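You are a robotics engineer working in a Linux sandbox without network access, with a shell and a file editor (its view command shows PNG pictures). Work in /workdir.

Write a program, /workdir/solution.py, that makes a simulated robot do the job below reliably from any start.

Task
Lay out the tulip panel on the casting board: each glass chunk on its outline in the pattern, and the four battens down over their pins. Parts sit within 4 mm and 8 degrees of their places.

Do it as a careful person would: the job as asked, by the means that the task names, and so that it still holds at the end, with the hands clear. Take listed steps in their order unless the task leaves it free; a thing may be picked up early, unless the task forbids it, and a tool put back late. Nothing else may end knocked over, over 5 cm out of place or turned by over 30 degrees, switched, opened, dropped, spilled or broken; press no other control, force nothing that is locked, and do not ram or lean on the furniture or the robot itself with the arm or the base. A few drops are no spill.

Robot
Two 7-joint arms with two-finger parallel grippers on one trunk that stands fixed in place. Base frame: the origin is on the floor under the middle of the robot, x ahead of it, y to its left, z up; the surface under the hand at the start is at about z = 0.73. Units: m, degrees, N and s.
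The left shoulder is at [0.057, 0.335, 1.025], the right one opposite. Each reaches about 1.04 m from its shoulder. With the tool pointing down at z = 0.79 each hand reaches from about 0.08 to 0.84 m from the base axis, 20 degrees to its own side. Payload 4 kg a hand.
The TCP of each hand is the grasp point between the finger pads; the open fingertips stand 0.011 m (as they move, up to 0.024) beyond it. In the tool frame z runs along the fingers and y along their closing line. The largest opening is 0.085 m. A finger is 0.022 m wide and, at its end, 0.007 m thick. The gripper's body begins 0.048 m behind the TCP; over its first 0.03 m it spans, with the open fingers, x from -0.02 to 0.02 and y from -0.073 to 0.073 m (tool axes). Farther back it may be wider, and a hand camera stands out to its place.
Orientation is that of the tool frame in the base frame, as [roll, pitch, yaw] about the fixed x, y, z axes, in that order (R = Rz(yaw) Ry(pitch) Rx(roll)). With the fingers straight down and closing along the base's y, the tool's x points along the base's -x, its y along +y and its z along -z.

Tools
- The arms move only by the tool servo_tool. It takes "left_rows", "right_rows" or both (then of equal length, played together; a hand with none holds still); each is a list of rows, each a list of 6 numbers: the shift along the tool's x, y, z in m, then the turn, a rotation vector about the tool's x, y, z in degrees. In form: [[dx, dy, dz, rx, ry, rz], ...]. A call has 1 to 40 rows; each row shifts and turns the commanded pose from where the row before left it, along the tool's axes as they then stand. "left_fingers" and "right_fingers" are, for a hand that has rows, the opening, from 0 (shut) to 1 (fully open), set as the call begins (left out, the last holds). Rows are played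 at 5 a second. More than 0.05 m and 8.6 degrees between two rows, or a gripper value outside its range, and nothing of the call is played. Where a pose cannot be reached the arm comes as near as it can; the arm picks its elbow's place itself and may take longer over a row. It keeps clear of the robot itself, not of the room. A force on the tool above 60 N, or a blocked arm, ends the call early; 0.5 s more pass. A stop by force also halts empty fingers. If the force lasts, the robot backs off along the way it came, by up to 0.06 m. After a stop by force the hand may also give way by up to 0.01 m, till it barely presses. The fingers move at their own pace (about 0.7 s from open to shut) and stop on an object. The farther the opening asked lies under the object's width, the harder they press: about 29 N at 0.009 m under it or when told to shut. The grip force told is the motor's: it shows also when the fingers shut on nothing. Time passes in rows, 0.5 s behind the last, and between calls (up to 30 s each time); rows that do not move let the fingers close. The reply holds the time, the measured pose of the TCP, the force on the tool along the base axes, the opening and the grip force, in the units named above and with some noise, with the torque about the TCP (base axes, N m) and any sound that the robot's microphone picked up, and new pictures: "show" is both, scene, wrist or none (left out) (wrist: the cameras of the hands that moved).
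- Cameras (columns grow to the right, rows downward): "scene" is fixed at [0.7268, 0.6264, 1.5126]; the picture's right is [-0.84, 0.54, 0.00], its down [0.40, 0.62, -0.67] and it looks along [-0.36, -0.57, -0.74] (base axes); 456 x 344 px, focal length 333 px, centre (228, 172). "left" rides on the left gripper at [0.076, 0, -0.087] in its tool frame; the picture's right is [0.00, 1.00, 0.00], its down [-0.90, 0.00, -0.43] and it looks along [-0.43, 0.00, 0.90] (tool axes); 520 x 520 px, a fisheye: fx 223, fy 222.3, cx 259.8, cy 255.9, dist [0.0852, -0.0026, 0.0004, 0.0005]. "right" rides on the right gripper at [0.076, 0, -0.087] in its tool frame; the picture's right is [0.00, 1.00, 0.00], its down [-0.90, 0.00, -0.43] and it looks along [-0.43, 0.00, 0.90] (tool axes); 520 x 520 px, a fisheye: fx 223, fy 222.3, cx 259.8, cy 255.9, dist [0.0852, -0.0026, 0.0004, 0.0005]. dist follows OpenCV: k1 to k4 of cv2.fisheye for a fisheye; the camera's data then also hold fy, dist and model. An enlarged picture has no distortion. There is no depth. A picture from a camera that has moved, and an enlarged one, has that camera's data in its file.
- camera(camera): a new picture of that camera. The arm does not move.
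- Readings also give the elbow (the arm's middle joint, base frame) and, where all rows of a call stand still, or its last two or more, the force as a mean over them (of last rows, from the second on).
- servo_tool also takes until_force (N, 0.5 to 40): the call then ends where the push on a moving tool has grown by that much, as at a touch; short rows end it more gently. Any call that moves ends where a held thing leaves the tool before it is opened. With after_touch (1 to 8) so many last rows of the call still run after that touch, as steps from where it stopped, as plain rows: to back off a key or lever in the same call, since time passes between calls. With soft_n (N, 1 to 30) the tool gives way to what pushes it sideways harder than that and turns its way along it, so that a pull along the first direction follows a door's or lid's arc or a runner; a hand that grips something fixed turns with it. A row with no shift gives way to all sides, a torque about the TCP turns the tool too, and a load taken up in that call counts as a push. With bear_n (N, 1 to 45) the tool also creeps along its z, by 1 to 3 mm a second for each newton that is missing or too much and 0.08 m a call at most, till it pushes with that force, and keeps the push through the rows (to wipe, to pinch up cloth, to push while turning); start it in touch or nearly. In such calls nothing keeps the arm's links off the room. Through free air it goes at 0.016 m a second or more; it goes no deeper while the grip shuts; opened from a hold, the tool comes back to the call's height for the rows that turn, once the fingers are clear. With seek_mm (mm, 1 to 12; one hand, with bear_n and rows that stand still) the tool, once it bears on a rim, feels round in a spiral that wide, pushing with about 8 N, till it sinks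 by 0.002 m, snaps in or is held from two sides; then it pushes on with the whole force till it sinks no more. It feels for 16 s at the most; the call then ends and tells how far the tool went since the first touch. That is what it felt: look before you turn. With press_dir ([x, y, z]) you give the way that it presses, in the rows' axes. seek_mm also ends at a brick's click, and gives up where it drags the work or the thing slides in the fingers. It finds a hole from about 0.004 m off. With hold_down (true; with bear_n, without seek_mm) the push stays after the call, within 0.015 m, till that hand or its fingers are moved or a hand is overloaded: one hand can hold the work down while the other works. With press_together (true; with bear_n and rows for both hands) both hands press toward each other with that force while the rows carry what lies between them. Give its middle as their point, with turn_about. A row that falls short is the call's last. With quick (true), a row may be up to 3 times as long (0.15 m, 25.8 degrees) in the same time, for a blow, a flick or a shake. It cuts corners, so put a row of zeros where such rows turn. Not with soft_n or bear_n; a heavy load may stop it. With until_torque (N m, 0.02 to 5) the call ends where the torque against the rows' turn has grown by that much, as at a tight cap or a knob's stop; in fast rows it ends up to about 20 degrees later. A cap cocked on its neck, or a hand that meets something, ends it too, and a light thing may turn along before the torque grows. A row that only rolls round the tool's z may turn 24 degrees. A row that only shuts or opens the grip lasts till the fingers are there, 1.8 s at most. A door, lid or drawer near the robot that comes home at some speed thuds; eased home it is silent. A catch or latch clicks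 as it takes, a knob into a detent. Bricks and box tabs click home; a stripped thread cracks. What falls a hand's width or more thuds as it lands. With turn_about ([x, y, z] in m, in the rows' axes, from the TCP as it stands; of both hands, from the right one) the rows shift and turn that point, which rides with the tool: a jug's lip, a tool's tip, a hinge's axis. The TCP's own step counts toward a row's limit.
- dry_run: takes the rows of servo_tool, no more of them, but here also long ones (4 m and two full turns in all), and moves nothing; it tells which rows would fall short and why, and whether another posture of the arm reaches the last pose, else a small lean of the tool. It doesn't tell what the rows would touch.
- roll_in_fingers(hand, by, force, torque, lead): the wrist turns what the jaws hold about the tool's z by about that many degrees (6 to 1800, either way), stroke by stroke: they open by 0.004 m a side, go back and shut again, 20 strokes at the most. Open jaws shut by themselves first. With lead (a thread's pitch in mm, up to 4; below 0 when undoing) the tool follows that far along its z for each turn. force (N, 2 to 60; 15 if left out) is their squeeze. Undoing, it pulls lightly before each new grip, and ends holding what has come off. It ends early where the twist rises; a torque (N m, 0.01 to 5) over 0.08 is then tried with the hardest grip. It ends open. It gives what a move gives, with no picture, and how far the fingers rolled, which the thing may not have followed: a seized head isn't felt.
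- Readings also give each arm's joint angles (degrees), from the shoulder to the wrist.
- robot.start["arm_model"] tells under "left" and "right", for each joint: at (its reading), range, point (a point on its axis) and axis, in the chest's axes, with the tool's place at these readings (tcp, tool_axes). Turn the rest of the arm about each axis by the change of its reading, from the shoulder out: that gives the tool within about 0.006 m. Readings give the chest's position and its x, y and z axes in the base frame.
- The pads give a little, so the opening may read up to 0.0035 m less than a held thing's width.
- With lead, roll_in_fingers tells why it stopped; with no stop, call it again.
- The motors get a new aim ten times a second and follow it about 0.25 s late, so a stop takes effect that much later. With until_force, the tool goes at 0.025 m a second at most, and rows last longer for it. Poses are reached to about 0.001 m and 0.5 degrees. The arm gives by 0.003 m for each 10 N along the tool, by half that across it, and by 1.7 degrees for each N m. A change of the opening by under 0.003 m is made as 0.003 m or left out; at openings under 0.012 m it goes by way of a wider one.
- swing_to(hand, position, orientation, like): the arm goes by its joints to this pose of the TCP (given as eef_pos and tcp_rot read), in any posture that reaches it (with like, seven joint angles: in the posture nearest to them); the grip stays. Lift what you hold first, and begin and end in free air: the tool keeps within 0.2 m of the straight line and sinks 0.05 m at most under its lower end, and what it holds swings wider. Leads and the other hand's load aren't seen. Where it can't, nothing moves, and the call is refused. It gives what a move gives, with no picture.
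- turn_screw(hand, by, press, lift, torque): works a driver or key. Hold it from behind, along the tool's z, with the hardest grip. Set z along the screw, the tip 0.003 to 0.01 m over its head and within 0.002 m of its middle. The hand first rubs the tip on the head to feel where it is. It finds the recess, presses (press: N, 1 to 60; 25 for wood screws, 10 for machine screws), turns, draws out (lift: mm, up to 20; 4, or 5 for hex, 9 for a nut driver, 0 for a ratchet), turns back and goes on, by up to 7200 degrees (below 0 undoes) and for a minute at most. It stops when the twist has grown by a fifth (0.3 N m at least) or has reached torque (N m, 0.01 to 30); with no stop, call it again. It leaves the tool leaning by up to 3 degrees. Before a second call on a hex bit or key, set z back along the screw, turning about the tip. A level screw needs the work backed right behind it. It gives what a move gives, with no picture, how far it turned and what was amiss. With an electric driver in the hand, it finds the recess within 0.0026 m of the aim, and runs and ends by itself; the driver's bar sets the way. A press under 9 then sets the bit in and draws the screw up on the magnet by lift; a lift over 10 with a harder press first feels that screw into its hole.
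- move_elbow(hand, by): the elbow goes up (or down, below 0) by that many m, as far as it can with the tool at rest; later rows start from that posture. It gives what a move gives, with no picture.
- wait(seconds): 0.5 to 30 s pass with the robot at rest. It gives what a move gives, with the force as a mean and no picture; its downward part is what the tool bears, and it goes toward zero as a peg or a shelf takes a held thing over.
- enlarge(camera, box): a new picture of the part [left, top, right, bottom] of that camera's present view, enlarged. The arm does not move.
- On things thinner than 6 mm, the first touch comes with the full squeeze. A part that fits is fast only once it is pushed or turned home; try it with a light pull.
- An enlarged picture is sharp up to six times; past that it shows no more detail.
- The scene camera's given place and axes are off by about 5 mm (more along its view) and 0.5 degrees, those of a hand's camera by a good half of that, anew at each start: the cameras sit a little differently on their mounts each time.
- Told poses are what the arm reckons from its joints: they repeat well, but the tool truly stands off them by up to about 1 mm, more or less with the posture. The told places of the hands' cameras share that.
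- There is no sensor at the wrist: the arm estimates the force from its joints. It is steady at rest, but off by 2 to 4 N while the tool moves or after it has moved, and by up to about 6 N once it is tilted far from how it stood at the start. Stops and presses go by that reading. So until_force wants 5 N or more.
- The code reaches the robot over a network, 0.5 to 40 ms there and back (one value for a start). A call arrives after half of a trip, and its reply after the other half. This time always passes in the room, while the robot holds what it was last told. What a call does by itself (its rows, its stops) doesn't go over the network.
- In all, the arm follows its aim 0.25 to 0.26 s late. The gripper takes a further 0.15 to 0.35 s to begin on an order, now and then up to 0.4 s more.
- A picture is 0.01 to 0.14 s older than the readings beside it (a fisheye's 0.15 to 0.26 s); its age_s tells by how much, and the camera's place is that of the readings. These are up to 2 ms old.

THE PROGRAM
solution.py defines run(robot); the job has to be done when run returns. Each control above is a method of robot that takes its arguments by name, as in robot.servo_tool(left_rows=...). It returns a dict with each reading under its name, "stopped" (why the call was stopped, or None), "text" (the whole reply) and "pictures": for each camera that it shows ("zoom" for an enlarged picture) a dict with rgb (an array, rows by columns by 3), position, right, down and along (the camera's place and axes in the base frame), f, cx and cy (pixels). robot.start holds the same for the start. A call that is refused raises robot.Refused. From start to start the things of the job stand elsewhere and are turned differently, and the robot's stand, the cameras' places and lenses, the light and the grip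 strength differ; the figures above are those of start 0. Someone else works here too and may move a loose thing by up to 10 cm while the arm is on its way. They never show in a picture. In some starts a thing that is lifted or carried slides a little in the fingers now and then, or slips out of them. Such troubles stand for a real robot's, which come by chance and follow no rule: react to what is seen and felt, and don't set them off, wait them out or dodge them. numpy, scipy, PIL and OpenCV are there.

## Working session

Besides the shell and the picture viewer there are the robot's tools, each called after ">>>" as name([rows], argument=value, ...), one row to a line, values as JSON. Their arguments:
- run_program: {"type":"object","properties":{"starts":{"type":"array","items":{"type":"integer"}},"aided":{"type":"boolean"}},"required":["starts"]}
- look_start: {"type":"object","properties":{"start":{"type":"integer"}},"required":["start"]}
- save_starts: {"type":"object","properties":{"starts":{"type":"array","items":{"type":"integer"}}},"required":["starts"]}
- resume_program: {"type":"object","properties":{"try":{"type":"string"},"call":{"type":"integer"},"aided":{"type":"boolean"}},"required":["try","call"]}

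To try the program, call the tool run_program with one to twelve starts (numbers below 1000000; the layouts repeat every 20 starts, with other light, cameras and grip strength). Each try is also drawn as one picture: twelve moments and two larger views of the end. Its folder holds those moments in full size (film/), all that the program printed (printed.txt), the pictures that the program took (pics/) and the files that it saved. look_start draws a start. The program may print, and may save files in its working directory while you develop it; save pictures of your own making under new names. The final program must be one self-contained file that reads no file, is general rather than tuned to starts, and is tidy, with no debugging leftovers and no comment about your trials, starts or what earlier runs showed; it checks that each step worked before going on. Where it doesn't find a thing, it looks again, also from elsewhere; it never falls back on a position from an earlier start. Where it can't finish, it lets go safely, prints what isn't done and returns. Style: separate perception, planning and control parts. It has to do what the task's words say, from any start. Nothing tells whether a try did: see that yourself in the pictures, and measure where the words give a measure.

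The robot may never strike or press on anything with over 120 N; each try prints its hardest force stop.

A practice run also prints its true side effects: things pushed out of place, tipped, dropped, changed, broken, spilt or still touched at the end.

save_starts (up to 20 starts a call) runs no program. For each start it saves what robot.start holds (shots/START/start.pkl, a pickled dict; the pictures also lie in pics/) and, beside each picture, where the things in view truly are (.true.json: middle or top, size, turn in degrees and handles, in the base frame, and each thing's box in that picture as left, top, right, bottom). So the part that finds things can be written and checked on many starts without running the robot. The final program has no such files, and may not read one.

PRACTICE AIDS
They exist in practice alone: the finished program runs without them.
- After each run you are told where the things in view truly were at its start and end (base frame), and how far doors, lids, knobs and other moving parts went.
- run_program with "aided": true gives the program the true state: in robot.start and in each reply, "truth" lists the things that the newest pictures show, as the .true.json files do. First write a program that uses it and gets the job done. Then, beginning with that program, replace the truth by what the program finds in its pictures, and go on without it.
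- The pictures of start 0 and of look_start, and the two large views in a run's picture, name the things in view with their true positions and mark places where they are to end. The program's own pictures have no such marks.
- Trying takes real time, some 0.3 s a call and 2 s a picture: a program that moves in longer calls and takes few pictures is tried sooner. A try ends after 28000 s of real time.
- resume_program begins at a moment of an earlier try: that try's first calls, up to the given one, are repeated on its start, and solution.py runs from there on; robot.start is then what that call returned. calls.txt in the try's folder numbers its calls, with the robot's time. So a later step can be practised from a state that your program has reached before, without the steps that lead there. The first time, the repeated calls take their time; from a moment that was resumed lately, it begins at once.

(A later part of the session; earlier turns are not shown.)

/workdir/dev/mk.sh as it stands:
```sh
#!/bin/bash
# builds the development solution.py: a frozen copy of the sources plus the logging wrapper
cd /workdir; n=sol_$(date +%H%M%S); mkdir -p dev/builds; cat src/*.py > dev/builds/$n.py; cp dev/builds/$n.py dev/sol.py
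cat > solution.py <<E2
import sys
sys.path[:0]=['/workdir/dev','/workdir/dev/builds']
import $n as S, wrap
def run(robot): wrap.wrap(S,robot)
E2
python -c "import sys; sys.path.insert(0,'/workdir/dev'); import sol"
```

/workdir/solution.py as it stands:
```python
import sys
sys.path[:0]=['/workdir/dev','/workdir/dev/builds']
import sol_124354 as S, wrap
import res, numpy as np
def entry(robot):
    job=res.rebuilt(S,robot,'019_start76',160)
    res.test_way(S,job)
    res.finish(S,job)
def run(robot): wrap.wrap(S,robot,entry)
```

```bash
cd /workdir; cut -c7-150 runs/023_start76/log.txt | grep -v "  board [lr]" | tail -n +4| sed 's/  */ /g'; cat runs/023_start76/printed.txt | head -8 | cut -c1-200
```

```text
r1164 c8 revise brown chunk v1,2,3,4 0.61 at[404 20 759] t0/0 err[-0.3 0.2 0. ] y-1 home 1.9 0.0 moved [-1.4 -0.5 0. ]
r1164 c8 LAY blue chunk 1
r1178 c12 find blue chunk v5,6 0.66 at[496 45 759] t0/0 err[0.7 0.2 0. ] y-1 home 24.8 1.9 
r1178 c12 ODD drag_home blue chunk
r1209 c22 find blue chunk v7,8 0.75 at[520 51 759] t0/0 err[ 1.1 0. -0. ] y-1 home 0.5 0.1 moved [23.9 6.8 0. ]
r1209 c22 LAY green chunk 1
r1226 c26 find green chunk v9,10 0.74 at[448 15 759] t0/0 err[ 0.4 -0.1 0. ] y-0 home 4.5 7.3 
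r1226 c26 ODD drag_home green chunk
r1245 c35 find green chunk v11,12 0.78 at[451 14 759] t0/0 err[ 0.9 0.3 -0. ] y-1 home 1.3 1.8 moved [ 3.2 -1.1 0. ]
r1245 c35 LAY orange chunk 1
r1261 c39 find orange chunk v13,14 0.65 at[518 -88 759] t0/0 err[ 1.1 -0.1 0. ] y0 home 8.6 0.4 
r1261 c39 ODD drag_home orange chunk
r1288 c49 find orange chunk v15,16 0.74 at[525 -81 759] t0/0 err[-0.1 0.1 0. ] y-0 home 1.8 0.3 moved [7.3 6.8 0. ]
r1288 c49 LAY yellow chunk 1
r1298 c53 find yellow chunk v17,18 0.72 at[ 544 -124 759] t0/0 err[-0.3 0.2 0. ] y1 home 2.9 0.1 
r1298 c53 ODD drag_home yellow chunk
r1320 c62 find yellow chunk v19,20 0.72 at[ 546 -122 759] t0/0 err[-0.5 0.1 0. ] y0 home 1.1 0.1 moved [1.8 1.8 0. ]
r1320 c62 LAY teal chunk 1
r1329 c66 find teal chunk v21,22 0.66 at[464 -99 759] t0/0 err[-0.1 -0.1 -0. ] y-0 home 2.4 0.8 
r1329 c66 inspect
r1329 c66 look_over_board [ 1.6 -1.6 0. 3.1]
r1355 c75 LAY teal chunk 2
r1367 c79 find teal chunk v27,28 0.65 at[465 -99 759] t0/0 err[ 0.3 -0.1 0. ] y-0 home 2.4 0.8 
r1367 c79 inspect
r1367 c79 look_over_board [ 1.6 -1.6 0. 3.1]
r1394 c88 LAY teal chunk 3
r1406 c92 find teal chunk v33,34 0.65 at[465 -99 759] t0/0 err[ 0.2 -0.1 -0. ] y-0 home 2.5 0.8 
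r1406 c92 ODD drag_home teal chunk
r1430 c101 find teal chunk v35,36 0.70 at[466 -99 759] t0/0 err[0.3 0.5 0. ] y0 home 2.0 0.2 moved [1.3 0.8 0. ]
r1430 c101 inspect
r1430 c101 look_over_board [ 1.6 -1.6 0. 3.1]
r1458 c110 ODD park short batten
r1470 c114 find short batten v41,42 1.02 at[466 81 760] t0/0 err[0.3 0.6 0. ] y-0 home 0.6 0.3 
r1470 c114 revise brown chunk v41,42 0.33 at[404 20 759] t0/0 err[-0.3 0.4 0. ] y-1 MISSING 
r1470 c114 find brown chunk v41,42 0.33 at[404 20 759] t0/0 err[-0.3 0.4 0. ] y-1 MISSING 
r1470 c114 move l lean0 spare1.6 tip[19 0 -4] > l lean0 spare4.0 tip[19 0 -4]
r1497 c119 took w-0.1 [-0.2 -0.3 -1.1] [ 0.8 -3.1 -0.3]
r1497 c120 put_aside
r1507 c123 lowered [ 0.4 0.1 -0.1] [-0.2 -0.1 -0.1] F [-1.2 -2.1 2.1] True
r1508 c124 ODD park blue chunk
r1517 c129 find blue chunk v45,46 0.80 at[520 52 759] t0/0 err[0.8 0.5 0. ] y-1 home 0.6 0.3 
r1517 c129 move l lean0 spare1.6 tip[ 1 8 -5] > l lean0 spare4.0 tip[ 1 8 -5]
r1536 c133 took w-0.0 [-0.3 0.3 -0. ] [-0.4 -2.5 0. ]
r1536 c134 put_aside
r1545 c137 lowered [-0.1 0.2 -0.1] [-0.2 0.1 -0.2] F [-1.2 -1.1 -0.4] True
r1556 c143 find blue chunk v49,50 0.73 at[367 154 751] t0/0 err[0.1 0.6 0. ] y-0 
r1573 c147 took w-0.0 [0. 0.3 0.3] [-1.5 -2.9 -2.1]
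r1573 c148 hand_over
r1590 c153 took w-0.2 [-0.5 0. -0.9] [ 0.4 -1. 0.2]
r1597 c156 put_aside
r1606 c158 lowered [ 0.1 -0.5 0.5] [0.1 0. 0. ] F [-0.7 -0.3 0.9] True
r1617 c164 find blue chunk v53,54 0.60 at[367 152 754] t90/90 err[-0.3 0.2 0. ] y-146 
r1628 c168 find blue chunk v53,54,55,56 0.68 at[367 152 754] t90/90 err[-0.2 0.4 0. ] y-94 
r1653 c173 took w-0.2 [-0.5 0.1 1.1] [-1.5 -1.2 0. ]
r1653 c174 hand_over
r1683 c180 took w-0.0 [-1.2 0. -0.4] [ 1.4 -2.6 0.3]
r1693 c183 put_aside
r1706 c185 lowered [ 0.2 0.2 -0. ] [ 0.3 -0.1 -0.1] F [-0.1 -1.6 1.3] True
r1707 c186 LAY short batten 1
r1720 c192 find short batten v59,60 1.02 at[376 219 752] t0/0 err[ 0.2 -0.5 0. ] y0 
r1720 c192 move l lean0 spare7.0 tip[-12 0 -4] > l lean0 spare2.6 tip[-12 0 -4]
r1730 c196 took w-0.1 [ 0.3 0.5 -0.3] [ 0.7 -3.2 0.9]
r1734 c200 slide v63 [0. 0. 0.] 0.66
r1740 c201 lowered [ 0.1 -0.1 0.9] [-0. 0.2 0.3] F [-2.8 -2.7 7.8] False
r1752 c207 find short batten v64,65 1.01 at[466 81 760] t0/0 err[0.5 0.2 0. ] y-0 home 0.6 0.1 
r1767 c212 find blue chunk v66,67 0.61 at[ 455 -267 751] t0/180 err[ 0.5 0. -0. ] y-180 moved [ 0.2 -2.2 -0. ]
r1767 c212 inspect
r1767 c212 look_over_board [ 1.6 -1.6 0. 3.1]
r1785 c220 SEEK brown chunk 1
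r1796 c224 find brown chunk v72,73 0.79 at[403 20 759] t0/0 err[-0.7 0.3 0. ] y-1 home 1.7 0.4 
r1796 c224 LAY blue chunk 2
r1807 c228 find blue chunk v74,75 0.67 at[ 455 -265 751] t180/180 err[0.6 0.6 0. ] y0 moved [-0.1 2.2 0. ]
r1817 c232 find blue chunk v74,75,76,77 0.66 at[ 455 -265 751] t180/180 err[0.7 0.4 0. ] y0 
r1817 c232 move None
r1817 c232 ODD make_way blue chunk
r1817 c232 ODD in the way []
r1817 c232 ODD in the way ['short batten']
r1817 c232 TROUBLE make_way no way was found to move the blue chunk
r1817 c232 survey [ 0.5 -0.3 0.8]
r1838 c238 LAY blue chunk 3
r1846 c242 find blue chunk v81,82 0.72 at[ 455 -265 751] t180/180 err[0.7 1.1 0. ] y0 
r1856 c246 find blue chunk v81,82,83,84 0.70 at[ 455 -265 751] t180/180 err[0.7 0.8 0. ] y0 
r1856 c246 move None
r1856 c246 ODD make_way blue chunk
r1856 c246 ODD in the way []
r1856 c246 ODD in the way ['short batten']
r1856 c246 ODD park short batten
r1879 c251 find short batten v85,86 1.02 at[467 81 760] t0/0 err[0.5 0.2 0. ] y-0 home 0.6 0.0 
r1879 c251 revise brown chunk v85,86 0.26 at[405 20 759] t0/0 err[ 0.4 -0.2 0. ] y-1 MISSING 
r1879 c251 find brown chunk v85,86 0.26 at[405 20 759] t0/0 err[ 0.4 -0.2 0. ] y-1 MISSING 
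r1879 c251 move l lean0 spare4.6 tip[-12 0 -4] > l lean0 spare4.0 tip[-12 0 -4]
r1894 c255 took w-0.1 [ 0.5 0.2 -0.1] [ 0.5 -1.4 -1.1]
r1894 c256 put_aside
r1904 c259 lowered [ 0.4 0.2 -0.1] [-0. -0. 0.1] F [-0.7 -1.5 1.7] True
r1918 c266 find blue chunk v89,90 0.66 at[ 455 -265 751] t180/180 err[0.5 0.3 0. ] y0 
r1929 c270 find blue chunk v89,90,91,92 0.65 at[ 455 -265 751] t180/180 err[0.6 0.4 0. ] y0 
r1929 c270 move None
r1929 c270 ODD make_way blue chunk
r1929 c270 ODD in the way []
r1929 c270 ODD in the way []
r1929 c270 ODD park blue chunk
r1944 c274 find blue chunk v93,94 0.70 at[ 455 -265 751] t180/180 err[0.4 0.7 0. ] y0 
r1955 c278 find blue chunk v93,94,95,96 0.68 at[ 455 -265 751] t180/180 err[0.5 0.9 0. ] y0 
r1955 c278 move None
r1955 c278 move r lean15 spare7.0 tip[ 1 16 2] > l lean0 spare4.0 tip[ -6 -16 0]
r1972 c282 took w-0.0 [ 0.3 0. -0.1] [-0.2 -3.8 1.6]
r1972 c283 hand_over
r1994 c288 took w-0.2 [-0.3 -0.2 -0.5] [-1.1 -3.8 3.6]
r1997 c290 swing r ['hand_over'] [-33 31 -16 102 143 -68 39] to [ 380 -520 1030] -180 from [ 469 -275 957] 0
r2007 c293 put_aside
r2016 c295 lowered [0.4 0.5 0.4] [0.3 0.1 0.2] F [-1.4 -2.3 0.9] True
r2026 c301 find blue chunk v99,100 0.62 at[369 154 754] t90/90 err[ 0.7 -0.2 0. ] y-78 
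r2041 c305 find blue chunk v99,100,101,102 0.66 at[369 154 754] t90/90 err[ 0.8 -0.3 0. ] y-78 
r2041 c305 move l lean15 spare7.0 tip[ -2 -12 0] > r lean0 spare1.2 tip[ 1 20 -5]
r2058 c309 took w-0.2 [ 0.4 0.1 -0.1] [-2. -1.8 -0.1]
r2058 c310 hand_over
r2082 c315 took w-0.0 [ 0.1 -0.1 -0.2] [-1.2 -1.1 1.5]
r2100 c321 lowered [ 0.9 0.4 -0. ] [-0.1 0.3 -0.2] F [ 1. -1.6 6.3] False
r2112 c327 find blue chunk v106,107 0.81 at[521 52 759] t0/0 err[ 0.2 -0.1 0. ] y0 home 1.7 0.3 
r2112 c327 SEEK brown chunk 2
r2123 c331 find brown chunk v108,109 0.72 at[404 20 759] t0/0 err[-0.4 0.2 0. ] y-1 home 2.1 0.3 
r2123 c331 LAY short batten 2
r2139 c336 find short batten v110,111 1.01 at[376 219 752] t0/0 err[1. 0.2 0. ] y0 
r2139 c336 move l lean0 spare7.0 tip[25 0 -4] > l lean0 spare1.9 tip[25 0 -4]
r2139 c336 look_over_board
r2166 c344 took w-0.1 [ 0.7 -0.3 -0.1] [ 0.7 -2.6 -1. ]
r2170 c348 slide v116 [2.4 0. 0. ] 0.52
r2174 c349 lowered [-0.2 0.3 17.3] [-0.1 -0.3 0.2] F [-0.3 -3.4 1. ] True
r2179 c350 STOP ['seek'] stopped in row 1 (left hand): it sank and bears again, or is held from two sides; the commanded pose is now the measu
r2179 c350 sought [ -2. 0.2 -18.3] 01, 1.0248] chest axes: [[1.0, 0.0, 0.0], [0.0, 1.0, 0.0], [0.0, 0.0, 1.0]] stopped in row 1 (left hand)
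r2194 c356 find short batten v117,118 1.04 at[466 81 760] t0/0 err[ 0.2 -0.1 0. ] y0 home 0.4 0.3 moved [ 1.9 -0.6 0.7]
r2194 c356 revise brown chunk v117,118 0.30 at[404 20 759] t0/0 err[ 0. -0. 0.] y-1 MISSING 
r2194 c356 find brown chunk v117,118 0.30 at[404 20 759] t0/0 err[ 0. -0. 0.] y-1 MISSING 
r2194 c356 SEEK brown chunk 3
r2207 c360 find brown chunk v119,120 0.80 at[404 20 759] t0/0 err[-0. 0.3 -0. ] y-1 home 1.7 0.5 
r2207 c360 inspect
r2207 c360 look_over_board [ 1.6 -1.6 0. 3.1]
r2233 c369 FINAL lon 1.0 0.2 lon 0.9 0.1 sho 1.1 0.1 sho 0.4 0.2 blu 1.9 0.2 pin 2.0 1.1 ora 1.8 0.1 red 1.9 1.3 yel 1.2 1.4 cre 0.8 0.9 gre 1.6
r2233 c369 END
inject 0 True
inject -1 True
Trouble: no way was found to move the blue chunk.
```

```bash
cd /workdir; for r in runs/01[6-9]_start*; do grep -A6 "slide v[0-9]* \[ *-\?[1-9]" $r/log.txt | grep "slide\|lowered\|sought" | cut -c7-80 | sed "s|^|${r:5} |; s/  */ /g"; done; echo; grep -h "sought" runs/01[6-9]_start*/log.txt | wc -l;  grep -h "slide v" runs/01[6-9]_start*/log.txt | wc -l; dev/mk.sh
```

```text
016_start64 r1137 c398 slide v137 [1.6 0. 0. ] 0.81
016_start64 r1142 c399 lowered [ 0.4 0.3 18.8] [ 0.2 -0.3 0.2] F [-0.4 1. 0.3] 
016_start64 r1146 c400 sought [ -1.8 -4.3 -16.7] time: 1146.1 left_eef_pos: [0.379,
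017_start65 r 895 c319 slide v108 [ 1.4 -0. 0. ] 0.42
017_start65 r 901 c320 lowered [-0.5 -0.3 -0. ] [-0.2 0.1 0.1] F [-3.9 -1.2 8.1] 
017_start70 r 785 c267 slide v94 [ 1.2 0. -0. ] 0.95
017_start70 r 792 c268 lowered [ 0.3 -0.1 0.4] [-0.1 -0.2 -0.3] F [-2.8 0. 9. ] 
018_start67 r 846 c302 slide v102 [-1.5 0. 0. ] 0.97
018_start67 r 852 c303 lowered [-0. 0.3 -0. ] [ 0.2 -0.1 0.2] F [-2.5 -1. 10.4] 
019_start76 r 868 c330 slide v124 [1.6 0. 0. ] 0.61
019_start76 r 873 c331 lowered [ 1. 0.5 16. ] [-0.1 -0. -0.1] F [ 0.8 -1.8 0.3] 
019_start76 r 878 c332 sought [ -3.5 -0.1 -16.5] 1, 1.0248] chest axes: [[1.0, 0.0,
019_start76 r 952 c358 slide v133 [2.4 0. 0. ] 0.93
019_start76 r 974 c364 lowered [ 0.5 0.4 11.5] [ 0.2 -0.1 -0.5] F [0.1 0.7 1.2] Tru
019_start77 r 869 c324 slide v119 [-1.5 0. 0. ] 0.89
019_start77 r 875 c325 lowered [ 1.2 0.6 -0.3] [-0.2 0.1 -0.3] F [-1.4 -0.6 7.4] 

8
85
```

>>> run_program(starts=[76,82,83,84,85,88,93,99], aided=true)

```text
start 76: the program ran to its end; ended at 1560 s after 562 calls; force stops 0; side effects: slab batten0 on the floor; picture: runs/024_start76/film.png
truly, at the start (base frame, m): casting board middle [0.474, -0.055, 0.747], turned -86.0 degrees; long batten middle [0.455, -0.266, 0.752], turned -179.0 degrees; long batten middle [0.456, -0.366, 0.752], turned -179.0 degrees; short batten middle [0.456, -0.316, 0.752], turned -179.0 degrees; short batten middle [0.447, -0.439, 0.752], turned -17.0 degrees; red glass chunk middle [0.371, 0.283, 0.751], turned 82.0 degrees; pink glass chunk middle [0.634, 0.318, 0.751], turned -91.0 degrees; orange glass chunk middle [0.371, 0.154, 0.751], turned -80.0 degrees; cream glass chunk middle [0.371, 0.219, 0.751], turned -97.0 degrees; green glass chunk middle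 [0.489, 0.341, 0.751], turned 71.0 degrees; teal glass chunk middle [0.572, 0.227, 0.751], turned -162.0 degrees; yellow glass chunk middle [0.454, 0.203, 0.751], turned 7.0 degrees; blue glass chunk middle [0.581, 0.154, 0.751], turned -99.0 degrees; brown glass chunk middle [0.5, 0.167, 0.751], turned 93.0 degrees; purple glass chunk middle [0.392, 0.355, 0.751], turned -144.0 degrees; felt board middle [0.476, 0.251, 0.735], turned -90.0 degrees
truly, at the end (base frame, m): casting board middle [0.474, -0.055, 0.747], turned -86.0 degrees; long batten middle [-0.137, -0.326, 0.01], turned -167.0 degrees; long batten middle [0.571, -0.049, 0.76], turned -87.0 degrees; short batten middle [0.45, -0.215, 0.74], turned -175.0 degrees; short batten middle [0.482, -0.176, 0.76], turned 3.0 degrees; red glass chunk middle [0.52, -0.052, 0.759], turned -87.0 degrees; pink glass chunk middle [0.517, -0.008, 0.759], turned -87.0 degrees; orange glass chunk middle [0.522, -0.096, 0.759], turned -87.0 degrees; cream glass chunk middle [0.434, -0.058, 0.759], turned -86.0 degrees; green glass chunk middle [0.447, 0.006, 0.759], turned -87.0 degrees; teal glass chunk middle [0.46, -0.113, 0.759], turned -86.0 degrees; yellow glass chunk middle [0.541, -0.139, 0.759], turned 4.0 degrees; blue glass chunk middle [0.514, 0.034, 0.759], turned -86.0 degrees; brown glass chunk middle [0.404, 0.006, 0.759], turned -87.0 degrees; purple glass chunk middle [0.416, -0.123, 0.759], turned -86.0 degrees; batten board middle [0.456, -0.341, 0.735], turned -89.0 degrees
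Trouble: the short batten slipped out of the fingers.
Trouble: no way was found to move the short batten.
Trouble: the long batten slipped out of the fingers.
Trouble: the long batten was not found.
Trouble: no way was found to move the short batten.
Trouble: no way was found to move the short batten.
Trouble: no way was found to move the short batten.
Trouble: no way was found to move the short batten.
Trouble: no way was found to move the short batten.
Trouble: no way was found to move the short batten.
Not done: long batten, short batten.

start 82: the program ran to its end; ended at 925 s after 345 calls; force stops 0; side effects: none; picture: runs/024_start82/film.png
truly, at the start (base frame, m): casting board middle [0.494, -0.063, 0.747], turned -84.0 degrees; long batten middle [0.514, -0.271, 0.752], turned -179.0 degrees; long batten middle [0.516, -0.371, 0.752], turned -179.0 degrees; short batten middle [0.515, -0.321, 0.752], turned -179.0 degrees; short batten middle [0.539, -0.456, 0.75], turned -162.0 degrees; red glass chunk middle [0.356, 0.282, 0.751], turned 83.0 degrees; pink glass chunk middle [0.59, 0.385, 0.751], turned 75.0 degrees; orange glass chunk middle [0.376, 0.148, 0.751], turned 111.0 degrees; cream glass chunk middle [0.357, 0.218, 0.751], turned -96.0 degrees; green glass chunk middle [0.445, 0.345, 0.751], turned -82.0 degrees; teal glass chunk middle [0.556, 0.272, 0.751], turned 132.0 degrees; yellow glass chunk middle [0.47, 0.207, 0.751], turned 178.0 degrees; blue glass chunk middle [0.554, 0.146, 0.751], turned -163.0 degrees; brown glass chunk middle [0.463, 0.155, 0.751], turned -173.0 degrees; purple glass chunk middle [0.361, 0.382, 0.751], turned -79.0 degrees; felt board middle [0.462, 0.251, 0.735], turned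 -89.0 degrees
truly, at the end (base frame, m): casting board middle [0.494, -0.063, 0.747], turned -84.0 degrees; long batten middle [0.59, -0.052, 0.76], turned -84.0 degrees; long batten middle [0.397, -0.073, 0.76], turned -84.0 degrees; short batten middle [0.507, -0.185, 0.76], turned -173.0 degrees; short batten middle [0.481, 0.059, 0.76], turned -173.0 degrees; red glass chunk middle [0.539, -0.057, 0.759], turned -83.0 degrees; pink glass chunk middle [0.534, -0.015, 0.759], turned -84.0 degrees; orange glass chunk middle [0.544, -0.102, 0.759], turned -84.0 degrees; cream glass chunk middle [0.454, -0.068, 0.759], turned -83.0 degrees; green glass chunk middle [0.464, -0.004, 0.759], turned -84.0 degrees; teal glass chunk middle [0.483, -0.123, 0.759], turned -83.0 degrees; yellow glass chunk middle [0.564, -0.144, 0.759], turned -174.0 degrees; blue glass chunk middle [0.529, 0.029, 0.759], turned -84.0 degrees; brown glass chunk middle [0.42, -0.006, 0.759], turned -83.0 degrees; purple glass chunk middle [0.438, -0.134, 0.759], turned -84.0 degrees; batten board middle [0.515, -0.346, 0.735], turned -89.0 degrees
Trouble: the left hand did not get hold of the red chunk.
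The panel is laid out.

start 83: the program ran to its end; ended at 1086 s after 397 calls; force stops 0; side effects: none; picture: runs/024_start83/film.png
truly, at the start (base frame, m): casting board middle [0.408, 0.029, 0.747], turned -177.0 degrees; long batten middle [0.423, -0.171, 0.752], turned 171.0 degrees; long batten middle [0.407, -0.269, 0.752], turned 171.0 degrees; short batten middle [0.415, -0.22, 0.752], turned 171.0 degrees; short batten middle [0.399, -0.319, 0.752], turned 171.0 degrees; red glass chunk middle [0.278, 0.378, 0.751], turned 82.0 degrees; pink glass chunk middle [0.476, 0.511, 0.743], turned 173.0 degrees; orange glass chunk middle [0.287, 0.253, 0.751], turned 125.0 degrees; cream glass chunk middle [0.278, 0.313, 0.751], turned -97.0 degrees; green glass chunk middle [0.374, 0.438, 0.751], turned 17.0 degrees; teal glass chunk middle [0.488, 0.345, 0.751], turned -35.0 degrees; yellow glass chunk middle [0.398, 0.354, 0.751], turned 17.0 degrees; blue glass chunk middle [0.488, 0.249, 0.751], turned -99.0 degrees; brown glass chunk middle [0.402, 0.273, 0.751], turned -121.0 degrees; purple glass chunk middle [0.281, 0.474, 0.751], turned -55.0 degrees; felt board middle [0.383, 0.345, 0.735], turned -90.0 degrees
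truly, at the end (base frame, m): casting board middle [0.408, 0.029, 0.747], turned -177.0 degrees; long batten middle [0.413, -0.068, 0.76], turned -177.0 degrees; long batten middle [0.404, 0.126, 0.76], turned -177.0 degrees; short batten middle [0.286, 0.023, 0.76], turned 93.0 degrees; short batten middle [0.529, 0.035, 0.76], turned 93.0 degrees; red glass chunk middle [0.409, -0.016, 0.759], turned -177.0 degrees; pink glass chunk middle [0.454, -0.014, 0.759], turned -177.0 degrees; orange glass chunk middle [0.366, -0.019, 0.759], turned -178.0 degrees; cream glass chunk middle [0.407, 0.071, 0.759], turned -177.0 degrees; green glass chunk middle [0.466, 0.056, 0.759], turned -177.0 degrees; teal glass chunk middle [0.348, 0.044, 0.759], turned -177.0 degrees; yellow glass chunk middle [0.323, -0.034, 0.759], turned 4.0 degrees; blue glass chunk middle [0.497, -0.013, 0.759], turned -177.0 degrees; brown glass chunk middle [0.47, 0.098, 0.759], turned -178.0 degrees; purple glass chunk middle [0.339, 0.089, 0.759], turned -177.0 degrees; felt board middle [0.383, 0.345, 0.735], turned -90.0 degrees
Trouble: the left hand can't get there.
The panel is laid out.

start 84: the program ran to its end; ended at 1113 s after 408 calls; force stops 0; side effects: none; picture: runs/024_start84/film.png
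truly, at the start (base frame, m): casting board middle [0.451, -0.12, 0.747], turned -95.0 degrees; long batten middle [0.487, -0.318, 0.752], turned -179.0 degrees; long batten middle [0.503, -0.445, 0.752], turned -180.0 degrees; short batten middle [0.489, -0.368, 0.752], turned -179.0 degrees; short batten middle [0.441, -0.522, 0.74], turned 10.0 degrees; red glass chunk middle [0.378, 0.228, 0.751], turned 82.0 degrees; pink glass chunk middle [0.651, 0.285, 0.749], turned -142.0 degrees; orange glass chunk middle [0.377, 0.078, 0.751], turned 104.0 degrees; cream glass chunk middle [0.378, 0.163, 0.751], turned -97.0 degrees; green glass chunk middle [0.541, 0.322, 0.751], turned -48.0 degrees; teal glass chunk middle [0.566, 0.176, 0.751], turned 178.0 degrees; yellow glass chunk middle [0.483, 0.195, 0.751], turned -78.0 degrees; blue glass chunk middle [0.588, 0.099, 0.751], turned -99.0 degrees; brown glass chunk middle [0.471, 0.117, 0.751], turned 43.0 degrees; purple glass chunk middle [0.326, 0.315, 0.751], turned 47.0 degrees; felt board middle [0.483, 0.195, 0.735], turned -90.0 degrees
truly, at the end (base frame, m): casting board middle [0.451, -0.12, 0.747], turned -95.0 degrees; long batten middle [0.355, -0.11, 0.76], turned -96.0 degrees; long batten middle [0.547, -0.129, 0.76], turned 85.0 degrees; short batten middle [0.439, -0.241, 0.76], turned 174.0 degrees; short batten middle [0.463, 0.002, 0.76], turned 174.0 degrees; red glass chunk middle [0.497, -0.126, 0.759], turned -96.0 degrees; pink glass chunk middle [0.501, -0.081, 0.759], turned -95.0 degrees; orange glass chunk middle [0.492, -0.166, 0.759], turned -96.0 degrees; cream glass chunk middle [0.413, -0.116, 0.759], turned -96.0 degrees; green glass chunk middle [0.433, -0.055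, 0.759], turned -95.0 degrees; teal glass chunk middle [0.426, -0.175, 0.759], turned -96.0 degrees; yellow glass chunk middle [0.503, -0.213, 0.759], turned -96.0 degrees; blue glass chunk middle [0.506, -0.038, 0.759], turned -95.0 degrees; brown glass chunk middle [0.392, -0.05, 0.759], turned -96.0 degrees; purple glass chunk middle [0.381, -0.179, 0.759], turned -95.0 degrees; batten board middle [0.489, -0.393, 0.735], turned -89.0 degrees
Trouble: the short batten slipped out of the fingers.
The panel is laid out.

start 85: the program ran to its end; ended at 1958 s after 709 calls; force stops 0; side effects: none; picture: runs/024_start85/film.png
truly, at the start (base frame, m): casting board middle [0.425, -0.089, 0.747], turned -172.0 degrees; long batten middle [0.433, -0.27, 0.752], turned -180.0 degrees; long batten middle [0.433, -0.37, 0.752], turned -180.0 degrees; short batten middle [0.433, -0.32, 0.752], turned -180.0 degrees; short batten middle [0.506, -0.458, 0.749], turned 16.0 degrees; red glass chunk middle [0.33, 0.264, 0.751], turned -61.0 degrees; pink glass chunk middle [0.548, 0.371, 0.751], turned -109.0 degrees; orange glass chunk middle [0.399, 0.089, 0.741], turned -92.0 degrees; cream glass chunk middle [0.36, 0.204, 0.751], turned -81.0 degrees; green glass chunk middle [0.388, 0.336, 0.751], turned 178.0 degrees; teal glass chunk middle [0.51, 0.229, 0.751], turned -28.0 degrees; yellow glass chunk middle [0.433, 0.245, 0.751], turned -78.0 degrees; blue glass chunk middle [0.538, 0.149, 0.751], turned -99.0 degrees; brown glass chunk middle [0.433, 0.149, 0.751], turned -174.0 degrees; purple glass chunk middle [0.303, 0.399, 0.744], turned 174.0 degrees; felt board middle [0.433, 0.245, 0.735], turned -90.0 degrees
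truly, at the end (base frame, m): casting board middle [0.425, -0.089, 0.747], turned -172.0 degrees; long batten middle [0.438, -0.186, 0.76], turned -172.0 degrees; long batten middle [0.413, 0.007, 0.76], turned -172.0 degrees; short batten middle [0.304, -0.106, 0.76], turned 97.0 degrees; short batten middle [0.545, -0.074, 0.76], turned -82.0 degrees; red glass chunk middle [0.432, -0.136, 0.759], turned -173.0 degrees; pink glass chunk middle [0.475, -0.129, 0.759], turned -172.0 degrees; orange glass chunk middle [0.388, -0.139, 0.759], turned -172.0 degrees; cream glass chunk middle [0.42, -0.05, 0.759], turned -172.0 degrees; green glass chunk middle [0.483, -0.058, 0.759], turned -172.0 degrees; teal glass chunk middle [0.363, -0.08, 0.759], turned -173.0 degrees; yellow glass chunk middle [0.346, -0.161, 0.759], turned -82.0 degrees; blue glass chunk middle [0.518, -0.124, 0.759], turned -172.0 degrees; brown glass chunk middle [0.48, -0.015, 0.759], turned -173.0 degrees; purple glass chunk middle [0.352, -0.035, 0.759], turned -172.0 degrees; batten board middle [0.433, -0.345, 0.735], turned -90.0 degrees
Trouble: a move of the left arm was refused: it found no way there; nothing moved.
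Trouble: the purple chunk slipped out of the fingers.
Trouble: a move of the left arm was refused: it found no way there; nothing moved.
Trouble: the brown chunk was not found.
Not done: brown chunk.

start 88: the program ran to its end; ended at 975 s after 377 calls; force stops 0; side effects: none; picture: runs/024_start88/film.png
truly, at the start (base frame, m): casting board middle [0.521, -0.079, 0.747], turned 11.0 degrees; long batten middle [0.521, -0.27, 0.752], turned 178.0 degrees; long batten middle [0.517, -0.37, 0.752], turned 178.0 degrees; short batten middle [0.519, -0.32, 0.752], turned 178.0 degrees; short batten middle [0.509, -0.471, 0.74], turned 176.0 degrees; red glass chunk middle [0.412, 0.277, 0.751], turned 58.0 degrees; pink glass chunk middle [0.666, 0.35, 0.751], turned 46.0 degrees; orange glass chunk middle [0.437, 0.124, 0.751], turned 86.0 degrees; cream glass chunk middle [0.429, 0.206, 0.751], turned -94.0 degrees; green glass chunk middle [0.524, 0.369, 0.751], turned -110.0 degrees; teal glass chunk middle [0.637, 0.249, 0.751], turned -32.0 degrees; yellow glass chunk middle [0.502, 0.213, 0.751], turned 173.0 degrees; blue glass chunk middle [0.642, 0.152, 0.751], turned -96.0 degrees; brown glass chunk middle [0.566, 0.125, 0.751], turned 61.0 degrees; purple glass chunk middle [0.373, 0.381, 0.746], turned 1.0 degrees; felt board middle [0.532, 0.243, 0.735], turned -87.0 degrees
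truly, at the end (base frame, m): casting board middle [0.521, -0.079, 0.747], turned 11.0 degrees; long batten middle [0.502, 0.016, 0.76], turned -169.0 degrees; long batten middle [0.54, -0.174, 0.76], turned -169.0 degrees; short batten middle [0.64, -0.056, 0.76], turned 101.0 degrees; short batten middle [0.401, -0.104, 0.76], turned 101.0 degrees; red glass chunk middle [0.512, -0.036, 0.759], turned 12.0 degrees; pink glass chunk middle [0.47, -0.043, 0.759], turned 11.0 degrees; orange glass chunk middle [0.555, -0.027, 0.759], turned 11.0 degrees; cream glass chunk middle [0.528, -0.119, 0.759], turned 11.0 degrees; green glass chunk middle [0.465, -0.116, 0.759], turned 11.0 degrees; teal glass chunk middle [0.581, -0.085, 0.759], turned 11.0 degrees; yellow glass chunk middle [0.595, -0.003, 0.759], turned -169.0 degrees; blue glass chunk middle [0.425, -0.052, 0.759], turned 11.0 degrees; brown glass chunk middle [0.471, -0.157, 0.759], turned 11.0 degrees; purple glass chunk middle [0.596, -0.129, 0.759], turned 11.0 degrees; batten board middle [0.518, -0.345, 0.735], turned -92.0 degrees
Trouble: the left hand did not get hold of the teal chunk.
The panel is laid out.

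start 93: the program ran to its end; ended at 1119 s after 415 calls; force stops 0; side effects: none; picture: runs/024_start93/film.png
truly, at the start (base frame, m): casting board middle [0.554, -0.124, 0.747], turned 8.0 degrees; long batten middle [0.541, -0.309, 0.752], turned 178.0 degrees; long batten middle [0.538, -0.409, 0.752], turned 178.0 degrees; short batten middle [0.539, -0.359, 0.752], turned 178.0 degrees; short batten middle [0.616, -0.51, 0.74], turned -171.0 degrees; red glass chunk middle [0.452, 0.224, 0.751], turned -2.0 degrees; pink glass chunk middle [0.697, 0.3, 0.749], turned 125.0 degrees; orange glass chunk middle [0.412, 0.094, 0.751], turned 177.0 degrees; cream glass chunk middle [0.46, 0.154, 0.751], turned -91.0 degrees; green glass chunk middle [0.575, 0.321, 0.751], turned -8.0 degrees; teal glass chunk middle [0.638, 0.195, 0.751], turned -35.0 degrees; yellow glass chunk middle [0.522, 0.203, 0.751], turned 83.0 degrees; blue glass chunk middle [0.554, 0.045, 0.741], turned 102.0 degrees; brown glass chunk middle [0.533, 0.099, 0.751], turned -174.0 degrees; purple glass chunk middle [0.363, 0.292, 0.746], turned 77.0 degrees; felt board middle [0.533, 0.195, 0.735], turned -90.0 degrees
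truly, at the end (base frame, m): casting board middle [0.554, -0.124, 0.747], turned 8.0 degrees; long batten middle [0.569, -0.219, 0.76], turned -172.0 degrees; long batten middle [0.54, -0.028, 0.76], turned -172.0 degrees; short batten middle [0.675, -0.106, 0.76], turned 98.0 degrees; short batten middle [0.434, -0.141, 0.76], turned -81.0 degrees; red glass chunk middle [0.548, -0.08, 0.759], turned 8.0 degrees; pink glass chunk middle [0.504, -0.086, 0.759], turned 8.0 degrees; orange glass chunk middle [0.592, -0.074, 0.759], turned 8.0 degrees; cream glass chunk middle [0.56, -0.164, 0.759], turned 9.0 degrees; green glass chunk middle [0.497, -0.157, 0.759], turned 8.0 degrees; teal glass chunk middle [0.615, -0.134, 0.759], turned 8.0 degrees; yellow glass chunk middle [0.633, -0.053, 0.759], turned 98.0 degrees; blue glass chunk middle [0.462, -0.089, 0.759], turned 9.0 degrees; brown glass chunk middle [0.5, -0.199, 0.759], turned 9.0 degrees; purple glass chunk middle [0.628, -0.177, 0.759], turned 8.0 degrees; batten board middle [0.538, -0.384, 0.735], turned -92.0 degrees
Trouble: a move of the left arm was refused: it found no way there; nothing moved.
The panel is laid out.

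start 99: the program ran to its end; ended at 982 s after 374 calls; force stops 0; side effects: none; picture: runs/024_start99/film.png
truly, at the start (base frame, m): casting board middle [0.494, -0.054, 0.747], turned 4.0 degrees; long batten middle [0.408, -0.222, 0.742], turned 176.0 degrees; long batten middle [0.469, -0.372, 0.752], turned -177.0 degrees; short batten middle [0.446, -0.321, 0.752], turned 6.0 degrees; short batten middle [0.536, -0.409, 0.752], turned 2.0 degrees; red glass chunk middle [0.362, 0.276, 0.751], turned 83.0 degrees; pink glass chunk middle [0.615, 0.353, 0.751], turned -165.0 degrees; orange glass chunk middle [0.365, 0.147, 0.751], turned -79.0 degrees; cream glass chunk middle [0.363, 0.211, 0.751], turned -96.0 degrees; green glass chunk middle [0.473, 0.366, 0.751], turned -59.0 degrees; teal glass chunk middle [0.556, 0.23, 0.751], turned 3.0 degrees; yellow glass chunk middle [0.486, 0.252, 0.751], turned 135.0 degrees; blue glass chunk middle [0.575, 0.151, 0.751], turned -98.0 degrees; brown glass chunk middle [0.434, 0.141, 0.751], turned -107.0 degrees; purple glass chunk middle [0.343, 0.363, 0.751], turned 178.0 degrees; felt board middle [0.468, 0.245, 0.735], turned -89.0 degrees
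truly, at the end (base frame, m): casting board middle [0.494, -0.054, 0.747], turned 4.0 degrees; long batten middle [0.502, -0.15, 0.76], turned -176.0 degrees; long batten middle [0.487, 0.043, 0.76], turned -176.0 degrees; short batten middle [0.373, -0.063, 0.76], turned 94.0 degrees; short batten middle [0.616, -0.045, 0.76], turned -86.0 degrees; red glass chunk middle [0.492, -0.008, 0.759], turned 5.0 degrees; pink glass chunk middle [0.446, -0.011, 0.759], turned 4.0 degrees; orange glass chunk middle [0.534, -0.007, 0.759], turned 4.0 degrees; cream glass chunk middle [0.498, -0.094, 0.759], turned 4.0 degrees; green glass chunk middle [0.435, -0.082, 0.759], turned 4.0 degrees; teal glass chunk middle [0.554, -0.068, 0.759], turned 4.0 degrees; yellow glass chunk middle [0.578, 0.013, 0.759], turned 139.0 degrees; blue glass chunk middle [0.405, -0.014, 0.759], turned 4.0 degrees; brown glass chunk middle [0.434, -0.125, 0.759], turned 4.0 degrees; purple glass chunk middle [0.563, -0.113, 0.759], turned 4.0 degrees; batten board middle [0.467, -0.347, 0.735], turned -87.0 degrees
Trouble: the long batten slipped out of the fingers.
The panel is laid out.
```

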